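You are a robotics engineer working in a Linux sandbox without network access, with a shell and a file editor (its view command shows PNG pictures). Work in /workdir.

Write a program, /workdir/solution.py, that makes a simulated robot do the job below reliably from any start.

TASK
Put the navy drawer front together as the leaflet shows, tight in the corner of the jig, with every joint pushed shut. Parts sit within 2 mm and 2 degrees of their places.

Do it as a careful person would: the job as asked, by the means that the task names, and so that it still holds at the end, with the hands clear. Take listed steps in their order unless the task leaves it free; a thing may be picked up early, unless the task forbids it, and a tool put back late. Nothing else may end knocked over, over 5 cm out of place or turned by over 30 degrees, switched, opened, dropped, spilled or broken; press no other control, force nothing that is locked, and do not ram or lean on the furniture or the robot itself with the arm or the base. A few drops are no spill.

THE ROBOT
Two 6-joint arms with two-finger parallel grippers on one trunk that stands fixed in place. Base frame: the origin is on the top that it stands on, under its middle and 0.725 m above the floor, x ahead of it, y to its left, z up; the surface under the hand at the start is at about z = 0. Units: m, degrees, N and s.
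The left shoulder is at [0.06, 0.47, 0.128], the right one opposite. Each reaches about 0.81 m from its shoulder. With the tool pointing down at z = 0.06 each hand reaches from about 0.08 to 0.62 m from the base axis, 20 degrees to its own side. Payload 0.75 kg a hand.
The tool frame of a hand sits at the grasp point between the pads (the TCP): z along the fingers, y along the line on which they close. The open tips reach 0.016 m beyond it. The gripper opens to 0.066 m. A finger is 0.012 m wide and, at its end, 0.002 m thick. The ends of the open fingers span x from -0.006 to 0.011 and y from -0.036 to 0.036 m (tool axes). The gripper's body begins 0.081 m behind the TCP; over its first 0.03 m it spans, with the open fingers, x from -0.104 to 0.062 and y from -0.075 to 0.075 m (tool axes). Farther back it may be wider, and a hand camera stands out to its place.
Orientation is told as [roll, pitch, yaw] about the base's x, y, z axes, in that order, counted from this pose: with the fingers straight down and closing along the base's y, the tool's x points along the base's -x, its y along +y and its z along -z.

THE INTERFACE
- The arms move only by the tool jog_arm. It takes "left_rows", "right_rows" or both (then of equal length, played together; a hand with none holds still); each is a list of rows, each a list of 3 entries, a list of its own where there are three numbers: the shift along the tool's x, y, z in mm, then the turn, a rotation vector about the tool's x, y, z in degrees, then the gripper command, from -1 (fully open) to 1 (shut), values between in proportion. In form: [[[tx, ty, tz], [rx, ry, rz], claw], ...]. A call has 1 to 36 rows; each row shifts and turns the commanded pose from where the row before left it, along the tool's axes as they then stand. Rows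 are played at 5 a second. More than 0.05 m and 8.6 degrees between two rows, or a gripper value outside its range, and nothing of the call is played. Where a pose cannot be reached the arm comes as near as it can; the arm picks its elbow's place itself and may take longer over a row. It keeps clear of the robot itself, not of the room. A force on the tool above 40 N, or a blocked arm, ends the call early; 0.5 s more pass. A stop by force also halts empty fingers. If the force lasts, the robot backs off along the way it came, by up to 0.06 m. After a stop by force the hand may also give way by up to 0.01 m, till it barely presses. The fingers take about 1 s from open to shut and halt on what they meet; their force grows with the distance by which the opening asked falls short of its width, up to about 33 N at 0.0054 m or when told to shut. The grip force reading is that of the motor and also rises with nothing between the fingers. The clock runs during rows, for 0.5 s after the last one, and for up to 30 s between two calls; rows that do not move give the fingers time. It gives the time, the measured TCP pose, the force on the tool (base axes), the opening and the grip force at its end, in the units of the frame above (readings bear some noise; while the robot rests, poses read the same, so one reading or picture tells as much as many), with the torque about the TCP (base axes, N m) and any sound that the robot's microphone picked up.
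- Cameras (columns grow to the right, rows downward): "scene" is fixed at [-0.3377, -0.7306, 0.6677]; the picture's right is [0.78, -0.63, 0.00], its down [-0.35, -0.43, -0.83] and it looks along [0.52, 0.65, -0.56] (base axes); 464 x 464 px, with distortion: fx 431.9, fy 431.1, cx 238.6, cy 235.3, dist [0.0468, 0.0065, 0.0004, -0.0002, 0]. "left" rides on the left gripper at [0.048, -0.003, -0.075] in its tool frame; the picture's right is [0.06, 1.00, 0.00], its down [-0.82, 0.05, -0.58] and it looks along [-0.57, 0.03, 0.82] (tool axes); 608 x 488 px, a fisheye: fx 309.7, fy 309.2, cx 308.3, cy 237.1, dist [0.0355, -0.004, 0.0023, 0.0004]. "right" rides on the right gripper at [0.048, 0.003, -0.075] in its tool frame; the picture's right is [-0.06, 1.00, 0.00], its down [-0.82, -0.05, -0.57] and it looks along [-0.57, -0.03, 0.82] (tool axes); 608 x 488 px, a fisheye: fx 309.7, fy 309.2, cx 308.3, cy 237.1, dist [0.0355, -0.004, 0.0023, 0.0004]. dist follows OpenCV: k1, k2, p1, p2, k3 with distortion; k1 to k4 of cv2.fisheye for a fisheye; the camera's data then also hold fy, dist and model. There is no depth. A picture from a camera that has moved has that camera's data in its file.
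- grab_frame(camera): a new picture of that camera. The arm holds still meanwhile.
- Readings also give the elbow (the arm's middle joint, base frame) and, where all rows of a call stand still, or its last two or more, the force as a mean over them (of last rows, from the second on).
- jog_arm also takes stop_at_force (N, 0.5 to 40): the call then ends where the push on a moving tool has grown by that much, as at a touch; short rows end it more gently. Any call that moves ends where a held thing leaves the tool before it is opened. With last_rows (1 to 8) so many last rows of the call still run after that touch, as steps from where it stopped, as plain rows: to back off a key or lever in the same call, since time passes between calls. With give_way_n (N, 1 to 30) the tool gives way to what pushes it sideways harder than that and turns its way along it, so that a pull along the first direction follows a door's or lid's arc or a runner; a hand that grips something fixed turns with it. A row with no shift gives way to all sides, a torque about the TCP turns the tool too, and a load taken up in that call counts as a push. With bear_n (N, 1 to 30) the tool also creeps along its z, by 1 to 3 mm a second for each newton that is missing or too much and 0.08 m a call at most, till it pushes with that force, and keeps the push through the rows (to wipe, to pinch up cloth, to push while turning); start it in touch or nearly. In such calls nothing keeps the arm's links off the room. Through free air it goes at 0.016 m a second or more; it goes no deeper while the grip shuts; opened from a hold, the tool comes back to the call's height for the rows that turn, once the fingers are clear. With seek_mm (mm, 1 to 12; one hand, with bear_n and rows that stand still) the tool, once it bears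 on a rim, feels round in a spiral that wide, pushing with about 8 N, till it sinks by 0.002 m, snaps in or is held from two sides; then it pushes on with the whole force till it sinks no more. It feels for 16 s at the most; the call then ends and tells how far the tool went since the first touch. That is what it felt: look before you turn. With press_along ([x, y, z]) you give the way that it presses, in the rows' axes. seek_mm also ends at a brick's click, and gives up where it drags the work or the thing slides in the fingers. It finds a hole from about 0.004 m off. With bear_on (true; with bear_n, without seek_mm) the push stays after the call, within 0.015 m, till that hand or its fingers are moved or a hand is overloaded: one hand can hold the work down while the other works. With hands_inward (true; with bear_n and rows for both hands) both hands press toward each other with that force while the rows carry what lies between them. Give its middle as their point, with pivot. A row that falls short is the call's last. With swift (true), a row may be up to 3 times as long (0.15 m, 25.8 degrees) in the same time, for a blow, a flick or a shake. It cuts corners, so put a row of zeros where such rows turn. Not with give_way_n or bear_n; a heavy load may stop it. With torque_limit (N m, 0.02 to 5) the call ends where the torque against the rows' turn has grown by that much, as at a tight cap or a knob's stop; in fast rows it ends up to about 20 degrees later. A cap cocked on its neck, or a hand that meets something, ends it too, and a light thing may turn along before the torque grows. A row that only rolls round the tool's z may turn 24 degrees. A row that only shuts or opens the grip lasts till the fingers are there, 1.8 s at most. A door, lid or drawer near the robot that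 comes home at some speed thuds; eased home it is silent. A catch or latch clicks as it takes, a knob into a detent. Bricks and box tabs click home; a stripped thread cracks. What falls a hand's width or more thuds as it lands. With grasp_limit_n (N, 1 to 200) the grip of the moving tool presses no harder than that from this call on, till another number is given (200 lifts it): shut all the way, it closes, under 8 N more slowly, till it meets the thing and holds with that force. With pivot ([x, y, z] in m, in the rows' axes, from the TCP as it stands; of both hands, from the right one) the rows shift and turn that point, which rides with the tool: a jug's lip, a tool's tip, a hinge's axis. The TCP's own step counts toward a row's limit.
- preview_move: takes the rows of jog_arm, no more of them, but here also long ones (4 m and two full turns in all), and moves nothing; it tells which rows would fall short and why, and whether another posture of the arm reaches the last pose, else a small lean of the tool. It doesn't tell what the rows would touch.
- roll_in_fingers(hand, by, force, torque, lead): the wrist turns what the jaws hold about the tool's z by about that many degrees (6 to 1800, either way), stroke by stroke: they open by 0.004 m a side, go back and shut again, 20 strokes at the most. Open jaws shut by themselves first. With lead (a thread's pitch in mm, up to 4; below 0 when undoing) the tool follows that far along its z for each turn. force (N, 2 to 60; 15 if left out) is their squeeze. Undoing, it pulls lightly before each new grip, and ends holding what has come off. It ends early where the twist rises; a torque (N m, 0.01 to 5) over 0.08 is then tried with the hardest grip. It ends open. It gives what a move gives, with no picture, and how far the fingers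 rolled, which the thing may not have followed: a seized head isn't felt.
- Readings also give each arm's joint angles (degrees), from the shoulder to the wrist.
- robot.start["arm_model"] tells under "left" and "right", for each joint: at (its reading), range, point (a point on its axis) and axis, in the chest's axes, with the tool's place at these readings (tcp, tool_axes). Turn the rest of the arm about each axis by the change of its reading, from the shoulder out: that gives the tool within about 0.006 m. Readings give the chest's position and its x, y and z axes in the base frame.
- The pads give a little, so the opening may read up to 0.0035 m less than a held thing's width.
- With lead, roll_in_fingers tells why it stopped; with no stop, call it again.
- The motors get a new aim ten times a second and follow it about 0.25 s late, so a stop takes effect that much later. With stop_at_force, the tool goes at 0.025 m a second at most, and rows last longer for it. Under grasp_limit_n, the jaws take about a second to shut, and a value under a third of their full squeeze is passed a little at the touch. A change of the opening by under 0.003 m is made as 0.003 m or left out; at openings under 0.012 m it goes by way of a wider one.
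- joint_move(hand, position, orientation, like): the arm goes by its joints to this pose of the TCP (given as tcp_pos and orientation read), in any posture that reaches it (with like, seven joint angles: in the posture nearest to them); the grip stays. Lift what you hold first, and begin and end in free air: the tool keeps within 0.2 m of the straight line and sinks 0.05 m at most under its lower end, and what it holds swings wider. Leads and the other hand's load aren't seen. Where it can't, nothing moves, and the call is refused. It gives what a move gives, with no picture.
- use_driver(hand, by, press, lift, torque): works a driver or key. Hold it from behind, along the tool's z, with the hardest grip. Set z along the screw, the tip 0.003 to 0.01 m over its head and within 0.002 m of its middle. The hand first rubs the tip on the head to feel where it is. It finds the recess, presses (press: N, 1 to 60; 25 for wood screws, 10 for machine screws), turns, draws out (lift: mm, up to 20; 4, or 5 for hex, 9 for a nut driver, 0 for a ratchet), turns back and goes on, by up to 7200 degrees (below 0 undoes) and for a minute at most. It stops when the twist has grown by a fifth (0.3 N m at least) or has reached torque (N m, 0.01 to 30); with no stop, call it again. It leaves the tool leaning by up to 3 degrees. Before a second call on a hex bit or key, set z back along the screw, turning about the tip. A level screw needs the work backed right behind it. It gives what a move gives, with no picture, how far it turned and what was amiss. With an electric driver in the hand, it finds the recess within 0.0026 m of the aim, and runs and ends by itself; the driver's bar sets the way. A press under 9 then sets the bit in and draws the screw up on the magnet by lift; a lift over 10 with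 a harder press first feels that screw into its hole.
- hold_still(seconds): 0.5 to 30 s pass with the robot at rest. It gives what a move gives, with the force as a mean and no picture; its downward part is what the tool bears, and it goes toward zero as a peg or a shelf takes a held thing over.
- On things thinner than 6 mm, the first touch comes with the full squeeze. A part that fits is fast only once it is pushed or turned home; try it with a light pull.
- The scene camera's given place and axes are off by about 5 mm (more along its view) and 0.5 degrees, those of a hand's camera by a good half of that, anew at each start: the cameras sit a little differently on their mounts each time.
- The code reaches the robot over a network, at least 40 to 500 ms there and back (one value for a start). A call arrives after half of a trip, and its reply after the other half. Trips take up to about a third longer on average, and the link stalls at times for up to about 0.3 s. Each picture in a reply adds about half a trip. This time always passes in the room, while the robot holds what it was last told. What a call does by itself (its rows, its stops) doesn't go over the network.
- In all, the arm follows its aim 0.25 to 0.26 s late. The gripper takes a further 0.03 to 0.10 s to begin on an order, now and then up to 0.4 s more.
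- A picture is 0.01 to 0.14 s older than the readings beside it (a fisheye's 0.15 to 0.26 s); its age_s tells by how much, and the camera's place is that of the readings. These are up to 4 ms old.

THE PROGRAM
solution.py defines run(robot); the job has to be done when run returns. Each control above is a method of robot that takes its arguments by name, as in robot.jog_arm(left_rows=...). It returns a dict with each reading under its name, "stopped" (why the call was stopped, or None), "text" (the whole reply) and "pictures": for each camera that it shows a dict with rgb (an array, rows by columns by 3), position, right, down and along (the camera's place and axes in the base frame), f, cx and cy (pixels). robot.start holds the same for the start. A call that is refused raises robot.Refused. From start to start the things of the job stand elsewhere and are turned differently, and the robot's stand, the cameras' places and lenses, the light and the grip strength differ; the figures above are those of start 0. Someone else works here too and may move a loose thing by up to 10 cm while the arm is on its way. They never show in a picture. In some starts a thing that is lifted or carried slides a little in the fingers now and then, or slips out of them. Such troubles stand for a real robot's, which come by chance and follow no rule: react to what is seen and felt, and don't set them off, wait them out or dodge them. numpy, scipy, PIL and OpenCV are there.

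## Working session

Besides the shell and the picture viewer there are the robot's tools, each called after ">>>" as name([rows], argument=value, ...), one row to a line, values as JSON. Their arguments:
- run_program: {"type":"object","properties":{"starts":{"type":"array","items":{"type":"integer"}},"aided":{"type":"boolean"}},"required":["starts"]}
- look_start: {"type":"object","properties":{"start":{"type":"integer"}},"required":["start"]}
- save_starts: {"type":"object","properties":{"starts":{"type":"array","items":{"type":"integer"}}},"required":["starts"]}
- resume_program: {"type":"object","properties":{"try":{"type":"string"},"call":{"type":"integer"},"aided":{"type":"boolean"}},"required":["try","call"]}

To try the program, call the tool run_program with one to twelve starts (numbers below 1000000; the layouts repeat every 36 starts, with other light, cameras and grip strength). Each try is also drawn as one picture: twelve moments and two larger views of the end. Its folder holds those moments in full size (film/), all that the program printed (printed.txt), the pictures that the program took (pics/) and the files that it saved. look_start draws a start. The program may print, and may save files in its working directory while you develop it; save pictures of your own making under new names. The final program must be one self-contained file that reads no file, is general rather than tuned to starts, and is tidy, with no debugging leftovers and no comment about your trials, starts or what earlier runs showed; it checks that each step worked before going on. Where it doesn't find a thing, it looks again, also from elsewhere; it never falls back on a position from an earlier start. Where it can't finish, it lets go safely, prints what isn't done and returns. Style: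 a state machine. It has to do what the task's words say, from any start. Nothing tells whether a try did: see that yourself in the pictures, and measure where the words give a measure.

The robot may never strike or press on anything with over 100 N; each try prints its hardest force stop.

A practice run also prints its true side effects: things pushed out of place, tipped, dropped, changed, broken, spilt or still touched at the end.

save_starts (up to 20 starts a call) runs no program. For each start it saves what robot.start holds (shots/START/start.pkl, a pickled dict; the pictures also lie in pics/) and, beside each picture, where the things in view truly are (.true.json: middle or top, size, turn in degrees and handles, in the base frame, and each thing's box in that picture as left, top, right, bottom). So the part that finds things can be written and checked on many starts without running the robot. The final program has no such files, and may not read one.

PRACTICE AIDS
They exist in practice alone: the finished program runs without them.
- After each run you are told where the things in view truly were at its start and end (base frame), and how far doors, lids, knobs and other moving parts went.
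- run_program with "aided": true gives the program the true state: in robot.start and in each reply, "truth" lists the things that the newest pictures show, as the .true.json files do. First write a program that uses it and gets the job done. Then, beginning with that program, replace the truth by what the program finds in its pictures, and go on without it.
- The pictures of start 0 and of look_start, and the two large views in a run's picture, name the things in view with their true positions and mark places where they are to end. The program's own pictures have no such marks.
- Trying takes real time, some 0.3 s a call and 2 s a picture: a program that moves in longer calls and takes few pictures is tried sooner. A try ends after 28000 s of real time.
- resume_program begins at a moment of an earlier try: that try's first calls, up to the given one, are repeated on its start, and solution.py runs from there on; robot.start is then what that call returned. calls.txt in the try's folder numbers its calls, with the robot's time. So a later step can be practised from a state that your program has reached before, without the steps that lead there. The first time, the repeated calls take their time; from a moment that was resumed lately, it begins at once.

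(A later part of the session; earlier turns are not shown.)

```bash
cd /workdir; ls runs | tail; cut -c1-220 runs/011_start13/log.txt
```

```text
008_start13
008_start22
008_start29
008_start40
008_start43
009_start13
010_start12
010_start13
011_start1
011_start13
== 0 calibrate
leaflet [534.8  51.6  -0.7   7. ]
== 26 search
hint [315.4 265.4  -0.7 174. ]
== 28 search
hint [344.3 468.   -0.6  34. ]
== 30 search
hint [ 226.  -445.3   -0.6   14. ]
== 33 search
hint [ 199.4 -217.2   -0.6  170. ]
== 35 search
== 38 search
== 41 search
hint [-175.1 -469.7   -0.6   -2. ]
via [array([ -67. , -524. ,  267.1,  -84. ]), array([-281.2, -585.5,  232. ,  -84. ]), array([-475.9, -641.4,  200. ,   45. ])]
== 44 search
via [array([-479.4, -642.5,  201.5,   45.5]), array([-559.4, -582.5,  201.5,   45.5]), array([-150.3, -545.1,  240.2,    6. ]), array([ -70.3, -605.1,  240.2,    6. ])]
== 47 search
hint [-90.2 456.3  -0.7 166. ]
via [array([ -92.6,   96. ,  269.2, -133.3]), array([ -92.6,   36. ,  269.2, -133.3]), array([-413.7,  194.8,  200. ,  -12. ]), array([-413.7,  254.8,  200. ,  -12. ])]
== 49 search
hint [-87.7 -24.2  -0.8  14. ]
via [array([-411.2,  252.7,  202.1,  -11.6]), array([-411.2,  132.7,  202.1,  -11.6]), array([-67.1, 139.1, 240.8,   2. ]), array([-67.1, 259.1, 240.8,   2. ])]
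via [array([ -67.6, -605.6,  243.8,    5.9]), array([-107.6, -605.6,  243.8,    5.9]), array([-564.5, -245.5,  200. ,   16. ]), array([-524.5, -245.5,  200. ,   16. ])]
== 52 search
via [array([-523.7, -245. ,  195.5,   15.8]), array([-523.7, -305. ,  195.5,   15.8]), array([-117.5, -508.4,  270.4,  141. ]), array([-117.5, -448.4,  270.4,  141. ])]
== 54 search
== 57 search
== 60 search
hint [ 260.8 -223.    -0.8  174. ]
== 62 search
== 65 search
== 68 search
== 71 search
== 74 search
== 77 search
hint [-165.1  -76.3   -0.9    2. ]
via [array([ -69.5, -603.1,  242.1,    6.2]), array([-378.7, -423.4,  218.9,    4. ]), array([-558.9, -276.4,  200. ,    4. ])]
== 80 search
via [array([-559.9, -275.3,  202.2,    4. ]), array([-559.9, -335.3,  202.2,    4. ]), array([-147. , -430. ,  270.7,  176. ]), array([-147. , -370. ,  270.7,  176. ])]
== 83 search
hint [-175.4   98.8   -0.9  170. ]
== 87 search
== 89 search
== 92 search
== 92 choose
[('rail', array([ 231.1, -222.9,   -0.9,  173.8])), ('stile', array([ 226. , -442.9,   -0.9,   15.5])), ('stile', array([312.1, 268.9,  -0.9, 174.8])), ('panel', array([ 258.4, -324.8,   -0.9,  170.3]))]
== 93 inspect
bands 1.0 0.16470557
== 95 choose
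[('rail', array([ 231.2, -222.7,   -1. ,  173.8])), ('stile', array([ 226.2, -442.7,   -1. ,   15.5])), ('stile', array([313.5, 269.8,  -1. , 174.9])), ('panel', array([ 258.5, -324.7,   -1. ,  170.3]))]
== 95 grasp
hold 0.0 [ 3.7  0.  21.8 -0. ] 0.0
hover [ 1.4  0.3 22.6]
down [-0.2  0.7  1.4] [ 0.7 -0.5  1.8]
grip 48.4 32.1 [ 0.  -1.1  4.9]
== 105 carry
load True 1.0 [ 1.  1.  1. nan] [-0.2  0.   1.1 -0.1 -0.1 -0.5] 48.4
load True 1.0 [ 1.  1.  1. nan] [-0.1  0.1 -0.2 -0.  -0.3 -0.1] 48.4
== 109 set_down
load True 1.0 [ 1.  1.  1. nan] [ 0.3  0.1 -0.4 -0.1 -0.2 -0.1] 48.4
load True 1.0 [ 1.  1.  1. nan] [ 0.3 -0.1  0.1  0.   0.1  0.2] 48.4
landed [ 2.1  1.   1.6  0.1 -0.3 -0.2] [1.2 0.7 6.4]
118 built True 1.0 1 1.00 [ -6.2 -12.8  -0. ]
== 118 push
shove left 0 [-158.7  -37.3   35.1   -0. ] 0.0 to go 6.2
 before [-1.7 -1.1  0.3] [ 0.  -1.   0.6]
 slid [-1.3 -0.1 -0.7] [-4.   4.2  0.7]
 press 5 [-1.4 -1.5 -0.4] [ 0.   0.  -0.4] [-4.5 -3.8 -1.3]
 press 10 [-1.3 -1.3 -0.4] [ 0.   0.  -0.1] [-9.4 -0.  -0.2]
 press 15 [-1.3 -1.3 -0.2] [0. 0. 0.] [-13.3  -2.7  -1.6]
 press 20 [-1.3 -1.5 -0. ] [-0.1  0.   0. ] [-18.   -5.   -0.9]
 press 25 [-1.2 -1.4  0.1] [-0.2  0.   0.3] [-23.9  -3.    0.4]
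 back [ 2.3 -0.4 -2. ] [ 2.6 -2.8 -1.4]
135 built True 0.94 1 0.99 [  1.  -12.8  -0.1]
shove left 1 [-69.  -74.5  35.1  90. ] 0.0 to go 12.8
 before [ 0.1 -0.2 -0.2] [-0.2 -1.3  1.8]
 slid [ 0.  -1.9 -2. ] [ 3.4 -9.6 -1.2]
 press 5 [ 0.1 -1.1 -1. ] [-0.2  0.1 -0.2] [-1.  -3.8 -0.1]
 press 10 [ 0.1 -1.  -0.9] [-0.2  0.1  0. ] [  1.  -12.5   2.3]
 press 15 [ 0.  -1.1 -1.4] [-0.3  0.   0.1] [  3.2 -19.5   1.7]
 press 20 [ 0.  -1.1 -1.4] [-0.3  0.   0.1] [  0.3 -21.2   3.1]
 press 25 [ 0.  -1.1 -1.3] [-0.3  0.1  0.2] [ -4.1 -20.3   2. ]
 back [ 1.6  4.  -0.2] [-0.6  4.   0.4]
151 built True 1.0 1 0.79 [ 0.2  0.2 -0.1]
== 151 choose
[('rail', array([ 231.9, -222.4,   -1.7,  173.8])), ('stile', array([ 226.8, -442.3,   -1.7,   15.5])), ('panel', array([ 259.2, -324.3,   -1.7,  170.3]))]
== 152 inspect
bands 1.0 0.01928362
== 154 choose
[('rail', array([ 231.6, -221.8,   -1.7,   -6.3])), ('stile', array([ 226.8, -442.3,   -1.7,   15.5])), ('panel', array([ 259.2, -324.3,   -1.7,  170.3]))]
== 154 grasp
hold 0.0 [ 3.7  0.  21.8 -0. ] 0.0
hover [ 1.6 -1.3 23.4]
down [-0.6 -0.6 -1.8] [0.6 1.5 2.8]
grip 48.4 31.9 [-0.  -0.6  3.8]
== 163 carry
load True 1.0 [ 1.  1.  1. nan] [-0.7  0.1 -2.4  0.   0.1  0.2] 48.4
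load True 1.0 [ 1.  1.  1. nan] [ 0.2  0.  -0.  -0.   0.   0. ] 48.4
== 168 set_down
load True 1.0 [ 1.  1. nan nan] [ 0.   0.1 -0.   0.2  0.1  0. ] 48.4
load True 0.97 [1.  0.9 nan nan] [-0.4  0.  -0.2  0.2 -0.   0. ] 48.4
landed [ 2.1  0.4  1.2 -0.1 -0.3 -0.3] [0.1 2.9 7.8]
177 built True 1.0 1 0.98 [-0.   0.6  0.4] 1 1.00 [-11.8 -15.6  -0.2]
== 177 push
shove right 0 [ -73.8 -165.7   35.1   -0. ] 0.0 to go 11.8
 before [-1.8 -1.9 -1.5] [-2.1 -4.2  0.4]
 slid [-0.7  1.2  0.7] [-2.8 -3.5  1.4]
 press 5 [-0.6  0.9  1.4] [ 0.1 -0.1  0.1] [-5.9 -1.6  1.4]
 press 10 [-0.4  1.5  0.5] [ 0.3 -0.1  0. ] [-10.1   2.9   0.5]
 press 15 [-0.2  1.5  0.7] [ 0.3 -0.1  0. ] [-17.4  -5.8  -0.2]
  STOP 189 stopped in row 5 (right hand): the arm was blocked (hand on something outside); the commanded pose is now the measured one
TROUBLE 189 stopped in row 5 (right hand): the arm was blocked (hand on something outside); the commanded pose is now the measured one
== 189 recover
== 190 search
== 190 choose
[('stile', array([ 226.8, -442.3,   -1.7,   15.5])), ('panel', array([ 259.2, -324.3,   -1.7,  170.3]))]
== 190 grasp
hold 0.0 [ 3.7  0.  19.8 -0. ] 0.0
hover [-0.2  0.7 16.8]
down [ 1.  -0.1 -1.3] [ 0.8 -1.   2.8]
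grip 58.3 31.9 [ 1.  -0.2  9.4]
== 199 carry
load True 1.0 [ 1.  1.  1. nan] [ 0.2  0.1 -1.7  0.3 -0.2  0.2] 58.3
load True 1.0 [ 1. nan nan nan] [ 0.3 -0.3  1.2 -0.1 -0.2 -0. ] 58.3
== 204 set_down
load True 1.0 [ 1. nan nan nan] [-0.2  0.3 -1.1  0.1 -0.  -0. ] 58.3
load True 1.0 [ 1.  1. nan nan] [-0.5  0.  -0.   0.2  0.1  0. ] 58.3
landed [ 0.7  0.   1.8  0.2 -0.4  0.2] [-0.3  2.   2. ]
212 built True 0.78 1 0.98 [-0.   0.5  0.2] 0 0.52 [-11.8 -15.6  -0.2] 1 1.00 [-23.3 -16.    0.3]
== 212 push
shove right 0 [-135.7 -166.1   35.1   -0. ] 0.0 to go 23.3
 before [ 0.6 -0.4 -2.3] [1.3 7.3 0.1]
 slid [-5.6 -0.4  0.6] [-3.2 -3.8  0.4]
 press 5 [-5.2 -0.1 -0.7] [-0.1  0.5  0.1] [-2.6  9.8  0.6]
 press 10 [ 1.1 -2.7 -0.1] [-0.3 -0.2 -0.4] [-5.9  2.5 -1.6]
 press 15 [ 2.5 -3.2  0.1] [-0.4 -0.1 -0.1] [-16.2  -6.7  -1.8]
 press 20 [ 2.7 -3.1  1.6] [-0.4  0.3 -0.1] [-21.1  -5.9  -1. ]
  STOP 223 stopped in row 3 (right hand): the arm was blocked (hand on something outside); the commanded pose is now the measured one
TROUBLE 223 stopped in row 3 (right hand): the arm was blocked (hand on something outside); the commanded pose is now the measured one
== 223 recover
== 224 search
== 224 choose
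[('stile', array([ 226.8, -442.3,   -1.7,   15.5]))]
TROUBLE 224 no rail was found within reach
== 224 recover
== 225 search
== 225 choose
[('stile', array([ 226.8, -442.3,   -1.7,   15.5]))]
TROUBLE 225 no rail was found within reach
== 225 recover
== 226 search
== 226 choose
[('stile', array([ 226.8, -442.3,   -1.7,   15.5]))]
TROUBLE 226 no rail was found within reach
== 226 recover
== 227 search
== 227 choose
[('stile', array([ 226.8, -442.3,   -1.7,   15.5]))]
TROUBLE 227 no rail was found within reach
== 227 recover
== 228 search
== 228 choose
[('stile', array([ 226.8, -442.3,   -1.7,   15.5]))]
TROUBLE 228 no rail was found within reach
== 228 recover
== 229 search
== 229 choose
[('stile', array([ 226.8, -442.3,   -1.7,   15.5]))]
TROUBLE 229 no rail was found within reach
```

```bash
cd /workdir; cat src/f_job.py
```

```text
# ---------------------------------------------------------------- the job

class Place:
    """Where a part ends in the jig, and where it is set down before it is pushed there."""

    def __init__(self, name, shape, x, y, yaw, lead):
        self.name, self.shape = name, shape
        self.T = flat_pose(x * MM, y * MM, DIM["board"] * MM, yaw * DEG)
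        self.landing = pose(np.r_[lead, 0] * -MM) @ self.T


def leaflet_steps():
    half, across, along = DIM["width"] / 2, DIM["stile"], 2 * DIM["width"] + DIM["rail"]
    return [Place("left stile", STILE, -across / 2, -half, 180, (8, 14)),
            Place("far rail", RAIL, -half, -along / 2, 90, (14, 16)),
            Place("panel", PANEL, -across / 2, -along / 2, 90, (24, 16)),
            Place("near rail", RAIL, half - across, -along / 2, -90, (20, 16)),
            Place("right stile", STILE, -across / 2, half - along, 0, (8, 20))]


HALF_TURN = flat_pose(0, 0, 0, np.pi)
TRAVEL_HEIGHT = 52 * MM
LOOKOUTS = [(0.27, 0.30, 0.27, -90, 10), (0.30, 0.36, 0.27, 0, 10), (0.30, 0.36, 0.27, 90, 10),
            (0.26, 0.28, 0.27, -135, 0), (0.40, 0.42, 0.27, 20, 10), (0.30, 0.10, 0.27, 0, 10),
            (0.28, 0.55, 0.27, 45, 10), (0.24, 0.20, 0.27, -170, 10), (0.42, 0.36, 0.27, -60, 10)]


def in_place(body):
    """Whether the last fit found the body's edges where they ought to be."""
    if body.seen < 12 or body.support < 0.55:
        return False
    return body.shape is JIG or not (sides_found(body) < 0.35).any()


def apart(a, b):
    return np.linalg.norm((a - b)[:2, 3])


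def extent(part):
    corners = [(x, y, 0) for low, high in part.shape.solids for x in (low[0], high[0]) for y in (low[1], high[1])]
    corners = apply(part.T, corners)
    return corners.min(0), corners.max(0)


class Job:
    def __init__(self, robot):
        self.robot = robot
        self.arms = [Arm(robot, "left"), Arm(robot, "right")]
        self.places = leaflet_steps()
        self.jig = Body(JIG, np.eye(4))
        self.loose, self.built, self.hints, self.lookouts = [], [], [], []
        self.room = self.arm = self.part = self.held = None
        self.troubles = 0

    @property
    def place(self):
        return self.places[len(self.built)]

    # seeing

    def look(self, *parts):
        """Take a picture and fit the jig, what is built and these parts to it; each is told whether it was `found`."""
        view = self.arm.view(self.arm.snap())
        bodies = trying = [self.jig, *self.built, *parts]
        before = [body.T for body in bodies]
        while trying:
            view.T = view.expected
            for body, T in zip(bodies, before):
                body.T = T
            fit(view, trying, view.doubt, (12, 8, 5, 3, 3), [body for body in bodies + self.loose if body not in trying])
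            amiss = [body for body in trying if body.seen >= 12 and not in_place(body)]
            if not amiss:
                break
            worst = min(amiss, key=lambda body: body.support)
            trying = [body for body in trying if body is not worst]
        for body, T in zip(bodies, before):
            body.found = body in trying and in_place(body)
            body.T = body.T if body.found else T
        if any(body.found for body in bodies):
            self.arm.learn(view)
        else:
            view.T = view.expected
        return view

    def track(self):
        view = self.look(self.part)
        if not self.part.found:
            raise Trouble("the part is not where it was")
        return view

    def scan(self):
        """Look for loose parts from where the hand is; what shows only in part is kept as a hint."""
        view = self.look()
        for shape, T in navy_spots(view, self.built):
            part = identify(view, shape, T, [self.jig, *self.built])
            if part:
                part.groove_known = part.shape is PANEL
                self.loose = [other for other in self.loose if apart(part.T, other.T) > 0.03] + [part]
            else:
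                self.hints.append(T)
        return view

    # moving

    def clearance(self, T):
        if self.room is None:
            return np.inf
        load = np.inf if self.held is None else self.room.clearance(T @ self.held, self.part.shape.solids)
        return min(load, self.room.clearance(T, HAND))

    def strain(self, arm, *poses):
        """How awkward these poses are for the arm: 0 is easy, infinite is out of the question."""
        total = 0
        for T in poses:
            clear = self.clearance(T)
            leeway = arm.leeway(arm.posture(T)) if clear > 0 else -1
            if leeway < 0:
                return np.inf
            total += 3 * max(0, 1 - leeway / (15 * DEG)) ** 2 + 4 * max(0, 1 - clear / (35 * MM)) ** 2
        return total

    def easiest(self, arm, options):
        """Of (cost, pose) options, the pose with the least cost and strain, and that sum."""
        best = (np.inf, None)
        for cost, T in sorted(options, key=lambda option: option[0]):
            if cost < best[0]:
                best = min(best, (cost + self.strain(arm, T), T), key=lambda option: option[0])
        return best

    def routes(self, arm, start, end):
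        """Lists of poses to go through, the shortest first."""
        yield [start, end]
        halfway = list(arm.line(start, end, 30 * MM))
        halfway = halfway[len(halfway) // 2]
        shifts = [np.array([x, y, z]) for x in np.arange(-3, 4) * 0.04 for y in np.arange(-2, 3) * 0.06 for z in (0, 0.08)]
        for shift in sorted(shifts, key=lambda shift: np.linalg.norm(shift * (1, 1, 2))):
            for turned in (halfway, start, end):
                yield [start, pose(halfway[:3, 3] + shift, turned[:3, :3]), end]
            yield [start, pose(shift) @ start, pose(shift) @ end, end]

    def travel(self, arm, goal):
        """Up, across by a clear way, and down to the goal."""
        start, end = (raised(T, max(0, TRAVEL_HEIGHT - tip_of(T)[2])) for T in (arm.tool, goal))
        wanted = min(20 * MM, self.clearance(start) - 3 * MM, self.clearance(end) - 3 * MM)
        for route in self.routes(arm, start, end):
            poses = (T for a, b in zip(route, route[1:]) for T in arm.line(a, b, 25 * MM))
            if all(self.clearance(T) >= wanted for T in poses) and arm.path(route, 30 * MM):
                if len(route)>2: say('via',[ft(T) for T in route])  # dev
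                arm.move(*route)
                if end[2, 3] > goal[2, 3]:
                    arm.move(goal, pace=10 * MM)
                return
        raise Trouble(f"the {arm.side} hand has no clear way to its goal")

    def side_pose(self, arm, x, y, z, heading=0, lean=0):
        """A pose given in the base frame for the left arm, and mirrored for the right one."""
        sign = np.sign(arm.points[0, 1])
        return arm.frame @ tool_pose((x, sign * y, z), sign * heading * DEG, lean * DEG)

    def use(self, arm):
        """Get the other hand out of the way."""
        if arm is not self.arm:
            other = self.arms[arm is self.arms[0]]
            other.gap = FULL_OPENING
            self.travel(other, self.side_pose(other, 0.29, 0.44, 0.24))
            self.arm = arm

    def overlook(self, T, height=0.2):
        """Bring a hand to where it sees the whole of a bar that lies at T."""
        options = [(abs(np.sin(turn)) + abs(lean) / 20 + drop * 20,
                    tool_pose(T[:3, 3] * (1, 1, 0) + (0.003 * lean - 0.01) * towards(yaw_of(T) + turn) * height / 0.2 + (height - drop) * EZ,
                              yaw_of(T) + turn, lean * DEG))
                   for turn in np.arange(8) * np.pi / 4 for lean in (0, -15, 15, -30) for drop in (0, 0.04)]
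        best = [self.easiest(arm, options) for arm in self.arms]
        n = int(np.argmin([cost + 0.7 * (arm is not self.arm) for (cost, _), arm in zip(best, self.arms)]))
        if best[n][1] is None:
            return False
        self.use(self.arms[n])
        self.arm.gap = FULL_OPENING
        self.travel(self.arm, best[n][1])
        return True

    # states

    def calibrate(self):
        views = []
        for arm in self.arms[::-1]:
            self.use(arm)
            pictures = [self.robot.start["pictures"][arm.side]]
            self.travel(arm, tool_pose((0.27, 0.03 + 0.05 * np.sign(arm.points[0, 1]), 0.26), 0, -5 * DEG))
            pictures.append(arm.snap())
            arm.mount, _ = fit_mount([View(picture, arm.mount, FULL_OPENING) for picture in pictures], FULL_OPENING, arm.given_mount)
            arm.forget(find_jig(arm.view(pictures[-1]))[1])
            view = arm.view(pictures[-1])
            fit(view, [self.jig], view.doubt, (20, 12, 8, 5, 3, 3))
            arm.learn(view)
            views.append(view)
            y = -0.10 if arm.side == "left" else -0.24
            for heading, lean, z in ((0, 5, 0.16), (60, 0, 0.13), (-60, 0, 0.13)):
                goal = tool_pose((-0.10, y, z), heading * DEG, lean * DEG)
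                if self.strain(arm, goal) < np.inf:
                    self.travel(arm, goal)
                    views.append(self.look())
            for spot in LOOKOUTS[:2]:
                self.travel(arm, self.side_pose(arm, *spot))
                views.append(self.scan())
        self.room = Room(self.arms[0].frame, [arm.points[0] for arm in self.arms], find_leaflet(views))
        say('leaflet',fp(inverse(self.arms[0].frame)@find_leaflet(views)@pose((.0965,0,0))))  # dev
        self.lookouts = [(arm, spot) for spot in LOOKOUTS[2:] for arm in self.arms]
        self.visited = []
        return self.search

    def search(self):
        """Follow up a hint or go to a lookout, till all parts are known."""
        wanted = [place.shape for place in self.places[len(self.built):]]
        if all(sum(part.shape is shape for part in self.loose) >= wanted.count(shape) for shape in wanted):
            return self.choose
        while self.hints:
            T = self.hints.pop()
            known = [part.T for part in self.loose + self.built] + self.visited
            if all(apart(T, other) > 0.04 for other in known) and self.room.clearance(T, [(np.zeros(3), np.zeros(3))]) > 0.02:
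                self.visited.append(T)
                say('hint',fp(inverse(self.arms[0].frame)@T))  # dev
                if self.overlook(T):
                    self.scan()
                    return self.search
        if not self.lookouts:
            return self.choose
        arm, spot = self.lookouts.pop(0)
        if self.strain(arm, self.side_pose(arm, *spot)) < np.inf:
            self.use(arm)
            self.travel(arm, self.side_pose(arm, *spot))
            self.scan()
        return self.search

    def best_hold(self, arm, part):
        """The best way to take the part and set it down: cost, the tool's pose in the part's frame, the landing pose."""
        landings = [self.place.landing, self.place.landing @ HALF_TURN][:1 + (part.shape is PANEL)]
        around = [self.jig, *self.built, *[other for other in self.loose if other is not part]]
        gap = min(FULL_OPENING, part.shape.width + 11 * MM)
        options = [(abs(lean) / 10 + (lean > 0) + abs(shift) / 12, lean, shift)
                   for lean in (0, -10, 10, -20, 20, -30) for shift in (0, 20, -20, 40, -40)]
        best = (np.inf, None, None)
        for cost, lean, shift in sorted(options):
            for heading in (0, np.pi) if cost < best[0] else ():
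                hold = tip_pose((shift * MM, 0, (1 if part.shape is PANEL else 3) * MM), heading, lean * DEG)
                taking = self.strain(arm, part.T @ hold, raised(part.T @ hold, 0.06)) + crowding(part.T @ hold, gap, around) / MM
                for landing in landings if cost + taking < best[0] else ():
                    total = cost + taking + self.strain(arm, landing @ hold, raised(landing @ hold, 0.05))
                    if total < best[0]:
                        best = (total, hold, landing)
        return best

    def choose(self):
        say([(p.shape.name,fp(inverse(self.arms[0].frame)@p.T)) for p in self.loose])  # dev
        options = [(self.best_hold(arm, part)[0], part, arm) for part in self.loose if part.shape is self.place.shape for arm in self.arms]
        cost, part, arm = min(options, key=lambda option: option[0], default=(np.inf, None, None))
        if cost == np.inf:
            raise Trouble(f"no {self.place.shape.name} was found within reach")
        self.use(arm)
        self.part = part
        return self.grasp if part.groove_known else self.inspect

    def inspect(self):
        """Look at the part from the side to learn where its groove is."""
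        arm, part, evidence, seen = self.arm, self.part, 0, []
        arm.gap = FULL_OPENING
        while abs(evidence) < 0.013:
            _, goal = self.easiest(arm, [
                ((lean + 25) / 20 + abs(slant) / 20 + 3 * seen.count(side),
                 part.T @ flat_pose(0, 0, 0, slant * DEG) @ tool_pose((0, side * back, 0.09), -side * np.pi / 2, lean * DEG))
                for side in (1, -1) for slant in (0, 25, -25) for lean, back in ((-25, 0.06), (-10, 0.075), (5, 0.09), (20, 0.11))])
            if goal is None or len(seen) == 3:
                raise Trouble("the groove cannot be made out")
            self.travel(arm, goal)
            side, bands = banding(self.track(), part)
            say('bands',side,bands)  # dev
            seen.append(side)
            evidence += 0 if np.isnan(bands) else side * (bands - 0.05)
        if evidence < 0:
            part.T = part.T @ HALF_TURN
        part.groove_known = True
        return self.choose

    def grasp(self):
        arm, part = self.arm, self.part
        cost, hold, self.landing = self.best_hold(arm, part)
        say('hold',round(cost,1),ft(hold),np.arcsin(hold[0,2])/DEG)  # dev
        arm.gap = FULL_OPENING
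        self.travel(arm, raised(part.T @ hold, 0.07))
        self.track()
        arm.gap = min(FULL_OPENING, part.shape.width + 11 * MM)
        arm.move(raised(part.T @ hold, 0.04), pace=12 * MM)
        self.track()
        for _ in range(5):
            arm.move(raised(part.T @ hold, part.shape.height + 4 * MM), pace=8 * MM)
            self.track()
            miss = apply(inverse(part.T), tip_of(arm.tool)) - tip_of(hold)
            say('hover',miss/MM)  # dev
            if abs(miss[1]) < (arm.opening - part.shape.width) / 2 - 2.2 * MM:
                break
        arm.move(part.T @ hold, pace=6 * MM, touch=True)
        self.track()
        miss = apply(inverse(part.T), tip_of(arm.tool)) - tip_of(hold)
        say('down',miss/MM,arm.force)  # dev
        if miss[2] > 2.5 * MM:
            arm.move(part.T @ hold, pace=6 * MM, touch=True)
            if (apply(inverse(part.T), tip_of(arm.tool)) - tip_of(hold))[2] > 4 * MM:
                raise Trouble("the fingers did not get down beside the part")
        held = inverse(arm.tool) @ part.T
        arm.grip(0)
        say('grip',arm.opening*1000,self.robot.last[arm.side+'_finger_force'],arm.force)  # dev
        if abs(arm.opening - part.shape.width + 1 * MM) > 4 * MM:
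            raise Trouble("the fingers did not close on the part")
        self.held = inverse(hold) @ pose((miss[0] * -1, 0, 0))
        self.loose.remove(part)
        return self.carry

    def watch_load(self):
        """Measure how the part lies in the fingers."""
        arm, part = self.arm, self.part
        part.T, part.sigma = arm.tool @ self.held, np.r_[np.array([8, 1, 3]) * MM, np.array([1, 5, 1]) * DEG]
        self.look(part)
        say('load',part.found,round(part.support,2),sides_found(part),fmt(offset(inverse(part.T)@self.arm.tool@self.held,np.eye(4))),self.arm.opening*1000)  # dev
        if part.found:
            self.held = inverse(arm.tool) @ part.T

    def carry(self):
        arm = self.arm
        arm.move(raised(arm.tool, TRAVEL_HEIGHT - tip_of(arm.tool)[2]), pace=10 * MM)
        self.watch_load()
        self.travel(arm, raised(self.landing @ inverse(self.held), 0.038))
        self.watch_load()
        return self.set_down

    def set_down(self):
        arm, part = self.arm, self.part
        arm.move(raised(self.landing @ inverse(self.held), 0.024), pace=8 * MM)
        arm.settle(raised(self.landing @ inverse(self.held), 0.023))
        self.watch_load()
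        arm.move(raised(self.landing @ inverse(self.held), -1.5 * MM), pace=6 * MM, touch=True)
        self.watch_load()
        say('landed',fmt(offset(part.T,self.landing)),arm.force)  # dev
        arm.grip(part.shape.width + 6 * MM)
        self.held = None
        arm.move(raised(arm.tool, 0.04), pace=8 * MM)
        part.T, part.sigma = flat_pose(*part.T[:2, 3], self.landing[2, 3], yaw_of(part.T)), flat_sigma(2 * MM, 1 * DEG)
        part.target = self.place.T @ (HALF_TURN if self.landing[:3, 0] @ self.place.T[:3, 0] < 0 else np.eye(4))
        self.built.append(part)
        self.part = None
        arm.gap = FULL_OPENING
        arm.move(raised(arm.tool, 0.03))
        self.look()
        self.report()  # dev
        return self.push

    def report(self):  # dev
        say(CALL[0],'built',self.jig.found,round(self.jig.support,2),*[f'{p.found:d} {p.support:.2f} {fmt(offset(p.T,p.target))[[0,1,5]]}' for p in self.built])  # dev

    def shove(self, part, axis, forces):
        """Push the part with the fingertips toward the far fence (axis 0) or the left one (axis 1)."""
        low, high = extent(part)
        way, point = np.eye(3)[axis], (low + high) / 2
        point[axis], point[2] = low[axis] - 13 * MM, (DIM["board"] + 3.5) * MM
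        to_go = (part.target - part.T)[axis, 3]
        options = [(abs(lean + 10) / 10, tip_pose(point, axis * np.pi / 2, lean * DEG)) for lean in (-10, -18, 0, 8)]
        best = [self.easiest(arm, options) for arm in self.arms]
        n = int(np.argmin([cost + 1.5 * (arm is not self.arm) for (cost, _), arm in zip(best, self.arms)]))
        self.use(self.arms[n])
        arm, start = self.arm, best[n][1]
        arm.gap = float(np.clip((high - low)[1 - axis] - 26 * MM, 20 * MM, FULL_OPENING))
        say('shove',arm.side,axis,ft(start),round(best[n][0],1),'to go',round(to_go/MM,1))  # dev
        self.travel(arm, raised(start, 0.022))
        arm.settle(raised(start, 0.021), 2 * MM)
        arm.move(start, pace=6 * MM)
        arm.settle(start, 2 * MM, 1)
        say(' before',(tip_of(arm.tool)-tip_of(start))/MM,arm.force)  # dev
        home = 7 * MM + to_go
        arm.move(pose(way * (home + 1 * MM)) @ start, pace=4 * MM, touch=True)
        say(' slid',(tip_of(arm.tool)-tip_of(start)-way*home)/MM,arm.force)  # dev
        for force in forces:
            gone = (tip_of(arm.tool) - tip_of(start)) @ way
            arm.press(pose(way * gone) @ start, force * way)
            say(' press',force,(tip_of(arm.tool)-tip_of(start)-way*home)/MM,offset(arm.tool,start)[3:]/DEG,arm.force)  # dev
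        gone = (tip_of(arm.tool) - tip_of(start)) @ way
        part.T = pose(way * min(to_go, max(0, gone - 7 * MM))) @ part.T
        arm.press(pose(way * (gone - 8 * MM)) @ start, 0 * way)
        say(' back',(tip_of(arm.tool)-tip_of(start)-way*(gone-8*MM))/MM,arm.force)  # dev
        arm.move(raised(arm.tool, 0.035), pace=12 * MM)
        arm.gap = FULL_OPENING
        arm.move(raised(pose(way * 0.02) @ arm.tool, 0.04))
        self.look()
        self.report()  # dev

    def push(self):
        self.shove(self.built[-1], 0, (5, 10, 15, 20, 25))
        self.shove(self.built[-1], 1, (5, 10, 15, 20, 25))
        return self.choose if len(self.built) < len(self.places) else None

    def recover(self):
        """Let go, rise, and look for the part again."""
        arm, part = self.arm, self.part
        if self.held is not None and arm.opening > part.shape.width - 6 * MM:
            return self.carry
        if part is not None:
            last = part.T if self.held is None else arm.tool @ self.held
            self.loose = [other for other in self.loose if other is not part]
            self.hints, self.visited = [last], []
            self.lookouts = [(each, spot) for spot in LOOKOUTS for each in self.arms]
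        self.part = self.held = None
        arm.move(raised(arm.tool, max(0, TRAVEL_HEIGHT - tip_of(arm.tool)[2])), pace=10 * MM)
        return self.search if len(self.built) < len(self.places) else None


def run(robot):
    job = Job(robot)
    state = job.calibrate
    while state:
        say('==',CALL[0],state.__name__)  # dev
        try:
            state = state()
        except Trouble as trouble:
            say('TROUBLE',CALL[0],trouble)  # dev
            job.troubles += 1
            state = job.recover if job.troubles < 8 else None
```

```bash
cd /workdir; cat src/d_arm.py
```

```text
# ---------------------------------------------------------------- arms

JOINTS = [0, 1, 3, 4, 5, 6]
TRAIL = np.array([0.27, 0.58, 0.58, 0.36, 0.23, 0.44]) * DEG    # friction keeps a joint this far behind its command
SAG = np.array([0, 2.2, 2.2, 0, 0, 0]) * DEG                    # per metre of lever
STIFFNESS = np.array([80, 250, 260, 78, 135, 30])                # N m a radian
ZERO_ERROR = np.array([2.5, 1.2, 1.5, 3.0, 2.0, 3.0]) * DEG
DRIFT = np.array([0.15, 0.2, 0.25, 0.3, 0.3, 0.3]) * DEG
FULL_OPENING = 66 * MM
TIP = np.array([3.7, 0, 18]) * MM                               # the middle between the fingertips, in tool axes


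def tip_of(T):
    return apply(T, TIP)


def tip_pose(point, heading, lean=0.0):
    """The hand's pose with its fingertips round the point and their lowest corner at its height."""
    T = tool_pose(point, heading, lean) @ pose(-TIP)
    return raised(T, point[2] - apply(T, FINGER[1:3])[:, 2].min())


def raised(T, by):
    return pose(by * EZ) @ T


class Trouble(Exception):
    """A step did not work."""


class Arm:
    """One arm. All poses that go in or out are true poses in the jig's frame.

    The readings are off by a shift, a zero error of each joint and a drift that changes with posture;
    a Kalman filter learns these from the pictures."""

    def __init__(self, robot, side):
        self.robot, self.side = robot, side
        start, model = robot.start, robot.start["arm_model"][side]
        chest = pose(start["chest position"], frame_of(start["chest axes"]))
        self.points = apply(chest, np.array(model["point"])[JOINTS])
        self.axes = unit(np.array(model["axis"])[JOINTS] @ chest[:3, :3].T)
        self.zero = np.array(model["at"])[JOINTS] * DEG
        self.limits = np.array(model["range"])[JOINTS] * DEG
        self.limits[2, 0], self.limits[5] = 30 * DEG, (-166 * DEG, 166 * DEG)
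        self.home = chest @ pose(model["tcp"], frame_of(model["tool_axes"]))
        self.waist, self.wrist = np.sign(self.axes[[0, 5], 2])
        self.trail, self.lag = TRAIL.copy(), np.zeros(6)
        self.gap = FULL_OPENING
        self.forget(np.eye(4))
        self.read(start)
        self.mount = self.given_mount = inverse(self.chain(self.q)[0]) @ camera_pose(start["pictures"][side])

    # kinematics, in the robot's base frame

    def chain(self, q):
        """The tool's pose at these joint angles, and its Jacobian."""
        T, points, axes = np.eye(4), [], []
        for point, axis, angle in zip(self.points, self.axes, q - self.zero):
            points.append(apply(T, point))
            axes.append(T[:3, :3] @ axis)
            turn = rot(axis * angle)
            T = T @ pose(point - turn @ point, turn)
        T = T @ self.home
        return T, np.c_[np.cross(axes, T[:3, 3] - points), axes].T

    def azimuth(self, T):
        x, y = T[:2, 3] - self.points[0, :2]
        return np.arctan2(y, x)

    def solve(self, T, q=None):
        """The joint angles for a pose, or None."""
        if q is None:
            roll = wrap(heading_of(T) - self.azimuth(T))
            q = np.array([self.waist * self.azimuth(T), 0, 90 * DEG, 0, 70 * DEG, self.wrist * roll])
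        for _ in range(25):
            here, jacobian = self.chain(q)
            error = offset(T, here)
            if np.abs(error).max() < 2e-5:
                return q
            step = np.linalg.solve(jacobian.T @ jacobian + 1e-6 * np.eye(6), jacobian.T @ error)
            q = q + step * min(1, 0.4 / np.abs(step).max())
        return None

    def sag(self, q):
        return SAG * self.chain(q)[1][2]

    # where the hand truly is

    def forget(self, jig):
        self.base = inverse(jig)
        self.errors = np.zeros(15)
        self.doubt = np.diag(np.r_[30 * MM, 30 * MM, 2 * MM, ZERO_ERROR, DRIFT] ** 2)
        self.seen_at = None

    @property
    def frame(self):
        return pose(self.errors[:3]) @ self.base

    @property
    def joint_error(self):
        return self.errors[3:9] + self.errors[9:]

    @property
    def tool(self):
        return self.frame @ self.chain(self.q + self.joint_error)[0]

    def read(self, reply):
        def reading(name):
            return np.array(reply[self.side + "_" + name], float)
        axes = Rotation.from_euler("xyz", reading("orientation"), degrees=True).as_matrix() @ TOOL_DOWN
        angles = reading("joint angles")[JOINTS] * DEG
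        exact = self.solve(pose(reading("tcp_pos"), axes), angles)
        self.q = angles if exact is None else exact
        self.opening, self.force = float(reading("opening")), reading("force") @ self.base[:3, :3].T

    def snap(self):
        picture = self.robot.grab_frame(camera=self.side)["pictures"][self.side]
        exact = self.solve(camera_pose(picture) @ inverse(self.given_mount), self.q)
        self.q = self.q if exact is None else exact
        return picture

    def view(self, picture):
        """The picture at the camera's expected pose, with the doubt about that pose."""
        if self.seen_at is not None:
            keep = np.exp(-np.abs(self.q - self.seen_at).max() / (60 * DEG) - 0.04)
            fade = np.r_[np.ones(9), np.full(6, keep)]
            self.errors *= fade
            self.doubt = self.doubt * np.outer(fade, fade) + np.diag(np.r_[np.zeros(9), (1 - keep ** 2) * DRIFT ** 2])
        self.seen_at = self.q
        view = View(picture, self.mount, self.opening)
        view.T = view.expected = self.tool @ self.mount
        jacobian = np.kron(np.eye(2), self.base[:3, :3]) @ self.chain(self.q + self.joint_error)[1]
        jacobian[:3] += np.cross(jacobian[3:].T, view.T[:3, 3] - self.tool[:3, 3]).T
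        view.slope = np.c_[np.eye(6)[:, :3], jacobian, jacobian]
        view.doubt = view.slope @ self.doubt @ view.slope.T + np.diag(np.r_[[0.2 * MM] * 3, [0.03 * DEG] * 3] ** 2)
        return view

    def learn(self, view):
        """Take over what a fitted view tells about the camera's pose."""
        gain = self.doubt @ view.slope.T @ np.linalg.inv(view.doubt)
        self.doubt = self.doubt - gain @ (view.doubt - view.spread) @ gain.T
        for _ in range(2):
            self.errors += gain @ offset(view.T, self.tool @ self.mount)

    # motion

    def posture(self, goal, near=None):
        """The joint readings for a pose, or None if it is out of reach."""
        q = self.solve(inverse(self.frame) @ goal, None if near is None else near + self.joint_error)
        return None if q is None else q - self.joint_error

    def leeway(self, q):
        """How far the tightest joint is from its limit."""
        return -np.inf if q is None else min((q - self.limits[:, 0]).min(), (self.limits[:, 1] - q).min())

    def line(self, start, end, pace):
        """Poses along a straight line, with the wrist rolling the way that its limits allow."""
        def bearing(T):
            return self.azimuth(inverse(self.frame) @ T) + yaw_of(self.frame)
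        first, last = (wrap(heading_of(T) - bearing(T)) for T in (start, end))
        tilts = [rot(-heading_of(T) * EZ) @ T[:3, :3] for T in (start, end)]
        shift, tilt = end[:3, 3] - start[:3, 3], rotvec(tilts[1] @ tilts[0].T)
        turn = abs(last - first + wrap(bearing(end) - bearing(start))) + np.linalg.norm(tilt)
        count = int(max(np.linalg.norm(shift) / pace, turn / (6.5 * DEG), abs(last - first) / (9 * DEG))) + 1
        for share in np.arange(1, count + 1) / count:
            T = pose(start[:3, 3] + share * shift)
            T[:3, :3] = rot((bearing(T) + first + share * (last - first)) * EZ) @ rot(share * tilt) @ tilts[0]
            yield T

    def path(self, goals, pace):
        """The joint readings along straight lines through the goals, or None if the arm cannot follow them."""
        steps = [self.q]
        for start, end in zip([self.tool, *goals], goals):
            for T in self.line(start, end, pace):
                steps.append(self.posture(T, steps[-1]))
                if self.leeway(steps[-1]) < min(-6 * DEG, self.leeway(self.q) - DEG):
                    return None
        return steps[1:]

    def rows(self, aims):
        """The rows that take the command through these joint angles."""
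        commands, rows = [self.chain(q + self.sag(q))[0] for q in aims], []
        for before, after in zip(commands, commands[1:]):
            step = inverse(before) @ after
            shift, turn = step[:3, 3] / MM, rotvec(step[:3, :3])
            pieces = int(max(np.linalg.norm(shift) / 48, np.linalg.norm(turn) / (8.4 * DEG))) + 1
            for piece in range(pieces):
                rows.append([(shift @ rot(turn * piece / pieces) / pieces).tolist(), (turn / DEG / pieces).tolist(), self.claw])
        return rows

    @property
    def claw(self):
        return float(np.clip(1 - 2 * self.gap / FULL_OPENING, -1, 1))

    def still(self, count=1):
        return [[[0, 0, 0], [0, 0, 0], self.claw]] * count

    def play(self, rows):
        for first in range(0, len(rows), 36):
            reply = self.robot.jog_arm(**{self.side + "_rows": rows[first:first + 36]})
            self.read(reply)
            if reply["stopped"]:
                self.lag = -self.sag(self.q)
                raise Trouble(reply["stopped"])

    def move(self, *goals, pace=30 * MM, touch=False):
        """Go through the goals in straight lines, `pace` metres a row. With `touch` the hand may be held up."""
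        steps = self.path(goals, pace)
        if steps is None:
            raise Trouble(f"the {self.side} hand cannot reach its goal")
        anchor, way, lag = self.q, np.zeros(6), self.lag
        aims = [self.q + lag]
        for q in steps:
            moved = np.abs(q - anchor) > 0.08 * DEG
            way, anchor = np.where(moved, np.sign(q - anchor), way), np.where(moved, q, anchor)
            lag = np.where(way != 0, way * self.trail, lag)
            aims.append(q + lag)
        start = self.q
        self.play(self.rows(aims) + self.still())
        short = steps[-1] - self.q
        slid = (way * (self.q - start) > 0.15 * DEG) | (way != 0) & (np.ptp(steps, axis=0) > 2 * DEG)
        slid &= not touch and np.abs(short).max() < 1.5 * DEG
        turned = slid & (way * self.lag < -0.8 * self.trail)
        self.trail = np.clip(self.trail + 0.1 * turned * way * short, 0.6 * TRAIL, 1.5 * TRAIL)
        self.lag = np.where(slid, way * self.trail, lag + short)

    def press(self, goal, force, rows=4):
        """Aim the joints so that the fingertips, if they are held up at the goal, push with this force."""
        q = self.posture(goal, self.q)
        if q is None:
            raise Trouble(f"the {self.side} hand cannot reach its goal")
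        T, jacobian = self.chain(q)
        force = force @ self.base[:3, :3]
        bend = jacobian.T @ np.r_[force, np.cross(T[:3, :3] @ TIP, force)] / STIFFNESS
        aim = q + bend + np.clip(bend, -0.5 * self.trail, 0.5 * self.trail)
        self.play(self.rows(np.linspace(self.q + self.lag, aim, rows + 1)) + self.still())
        self.lag = aim - self.q

    def settle(self, goal, within=1.5 * MM, tries=3):
        """Small moves till the readings agree with the goal."""
        for _ in range(tries):
            if np.linalg.norm(tip_of(goal) - tip_of(self.tool)) < within:
                break
            self.move(goal, pace=8 * MM)

    def grip(self, gap):
        self.gap = gap
        self.play(self.still(6))
```

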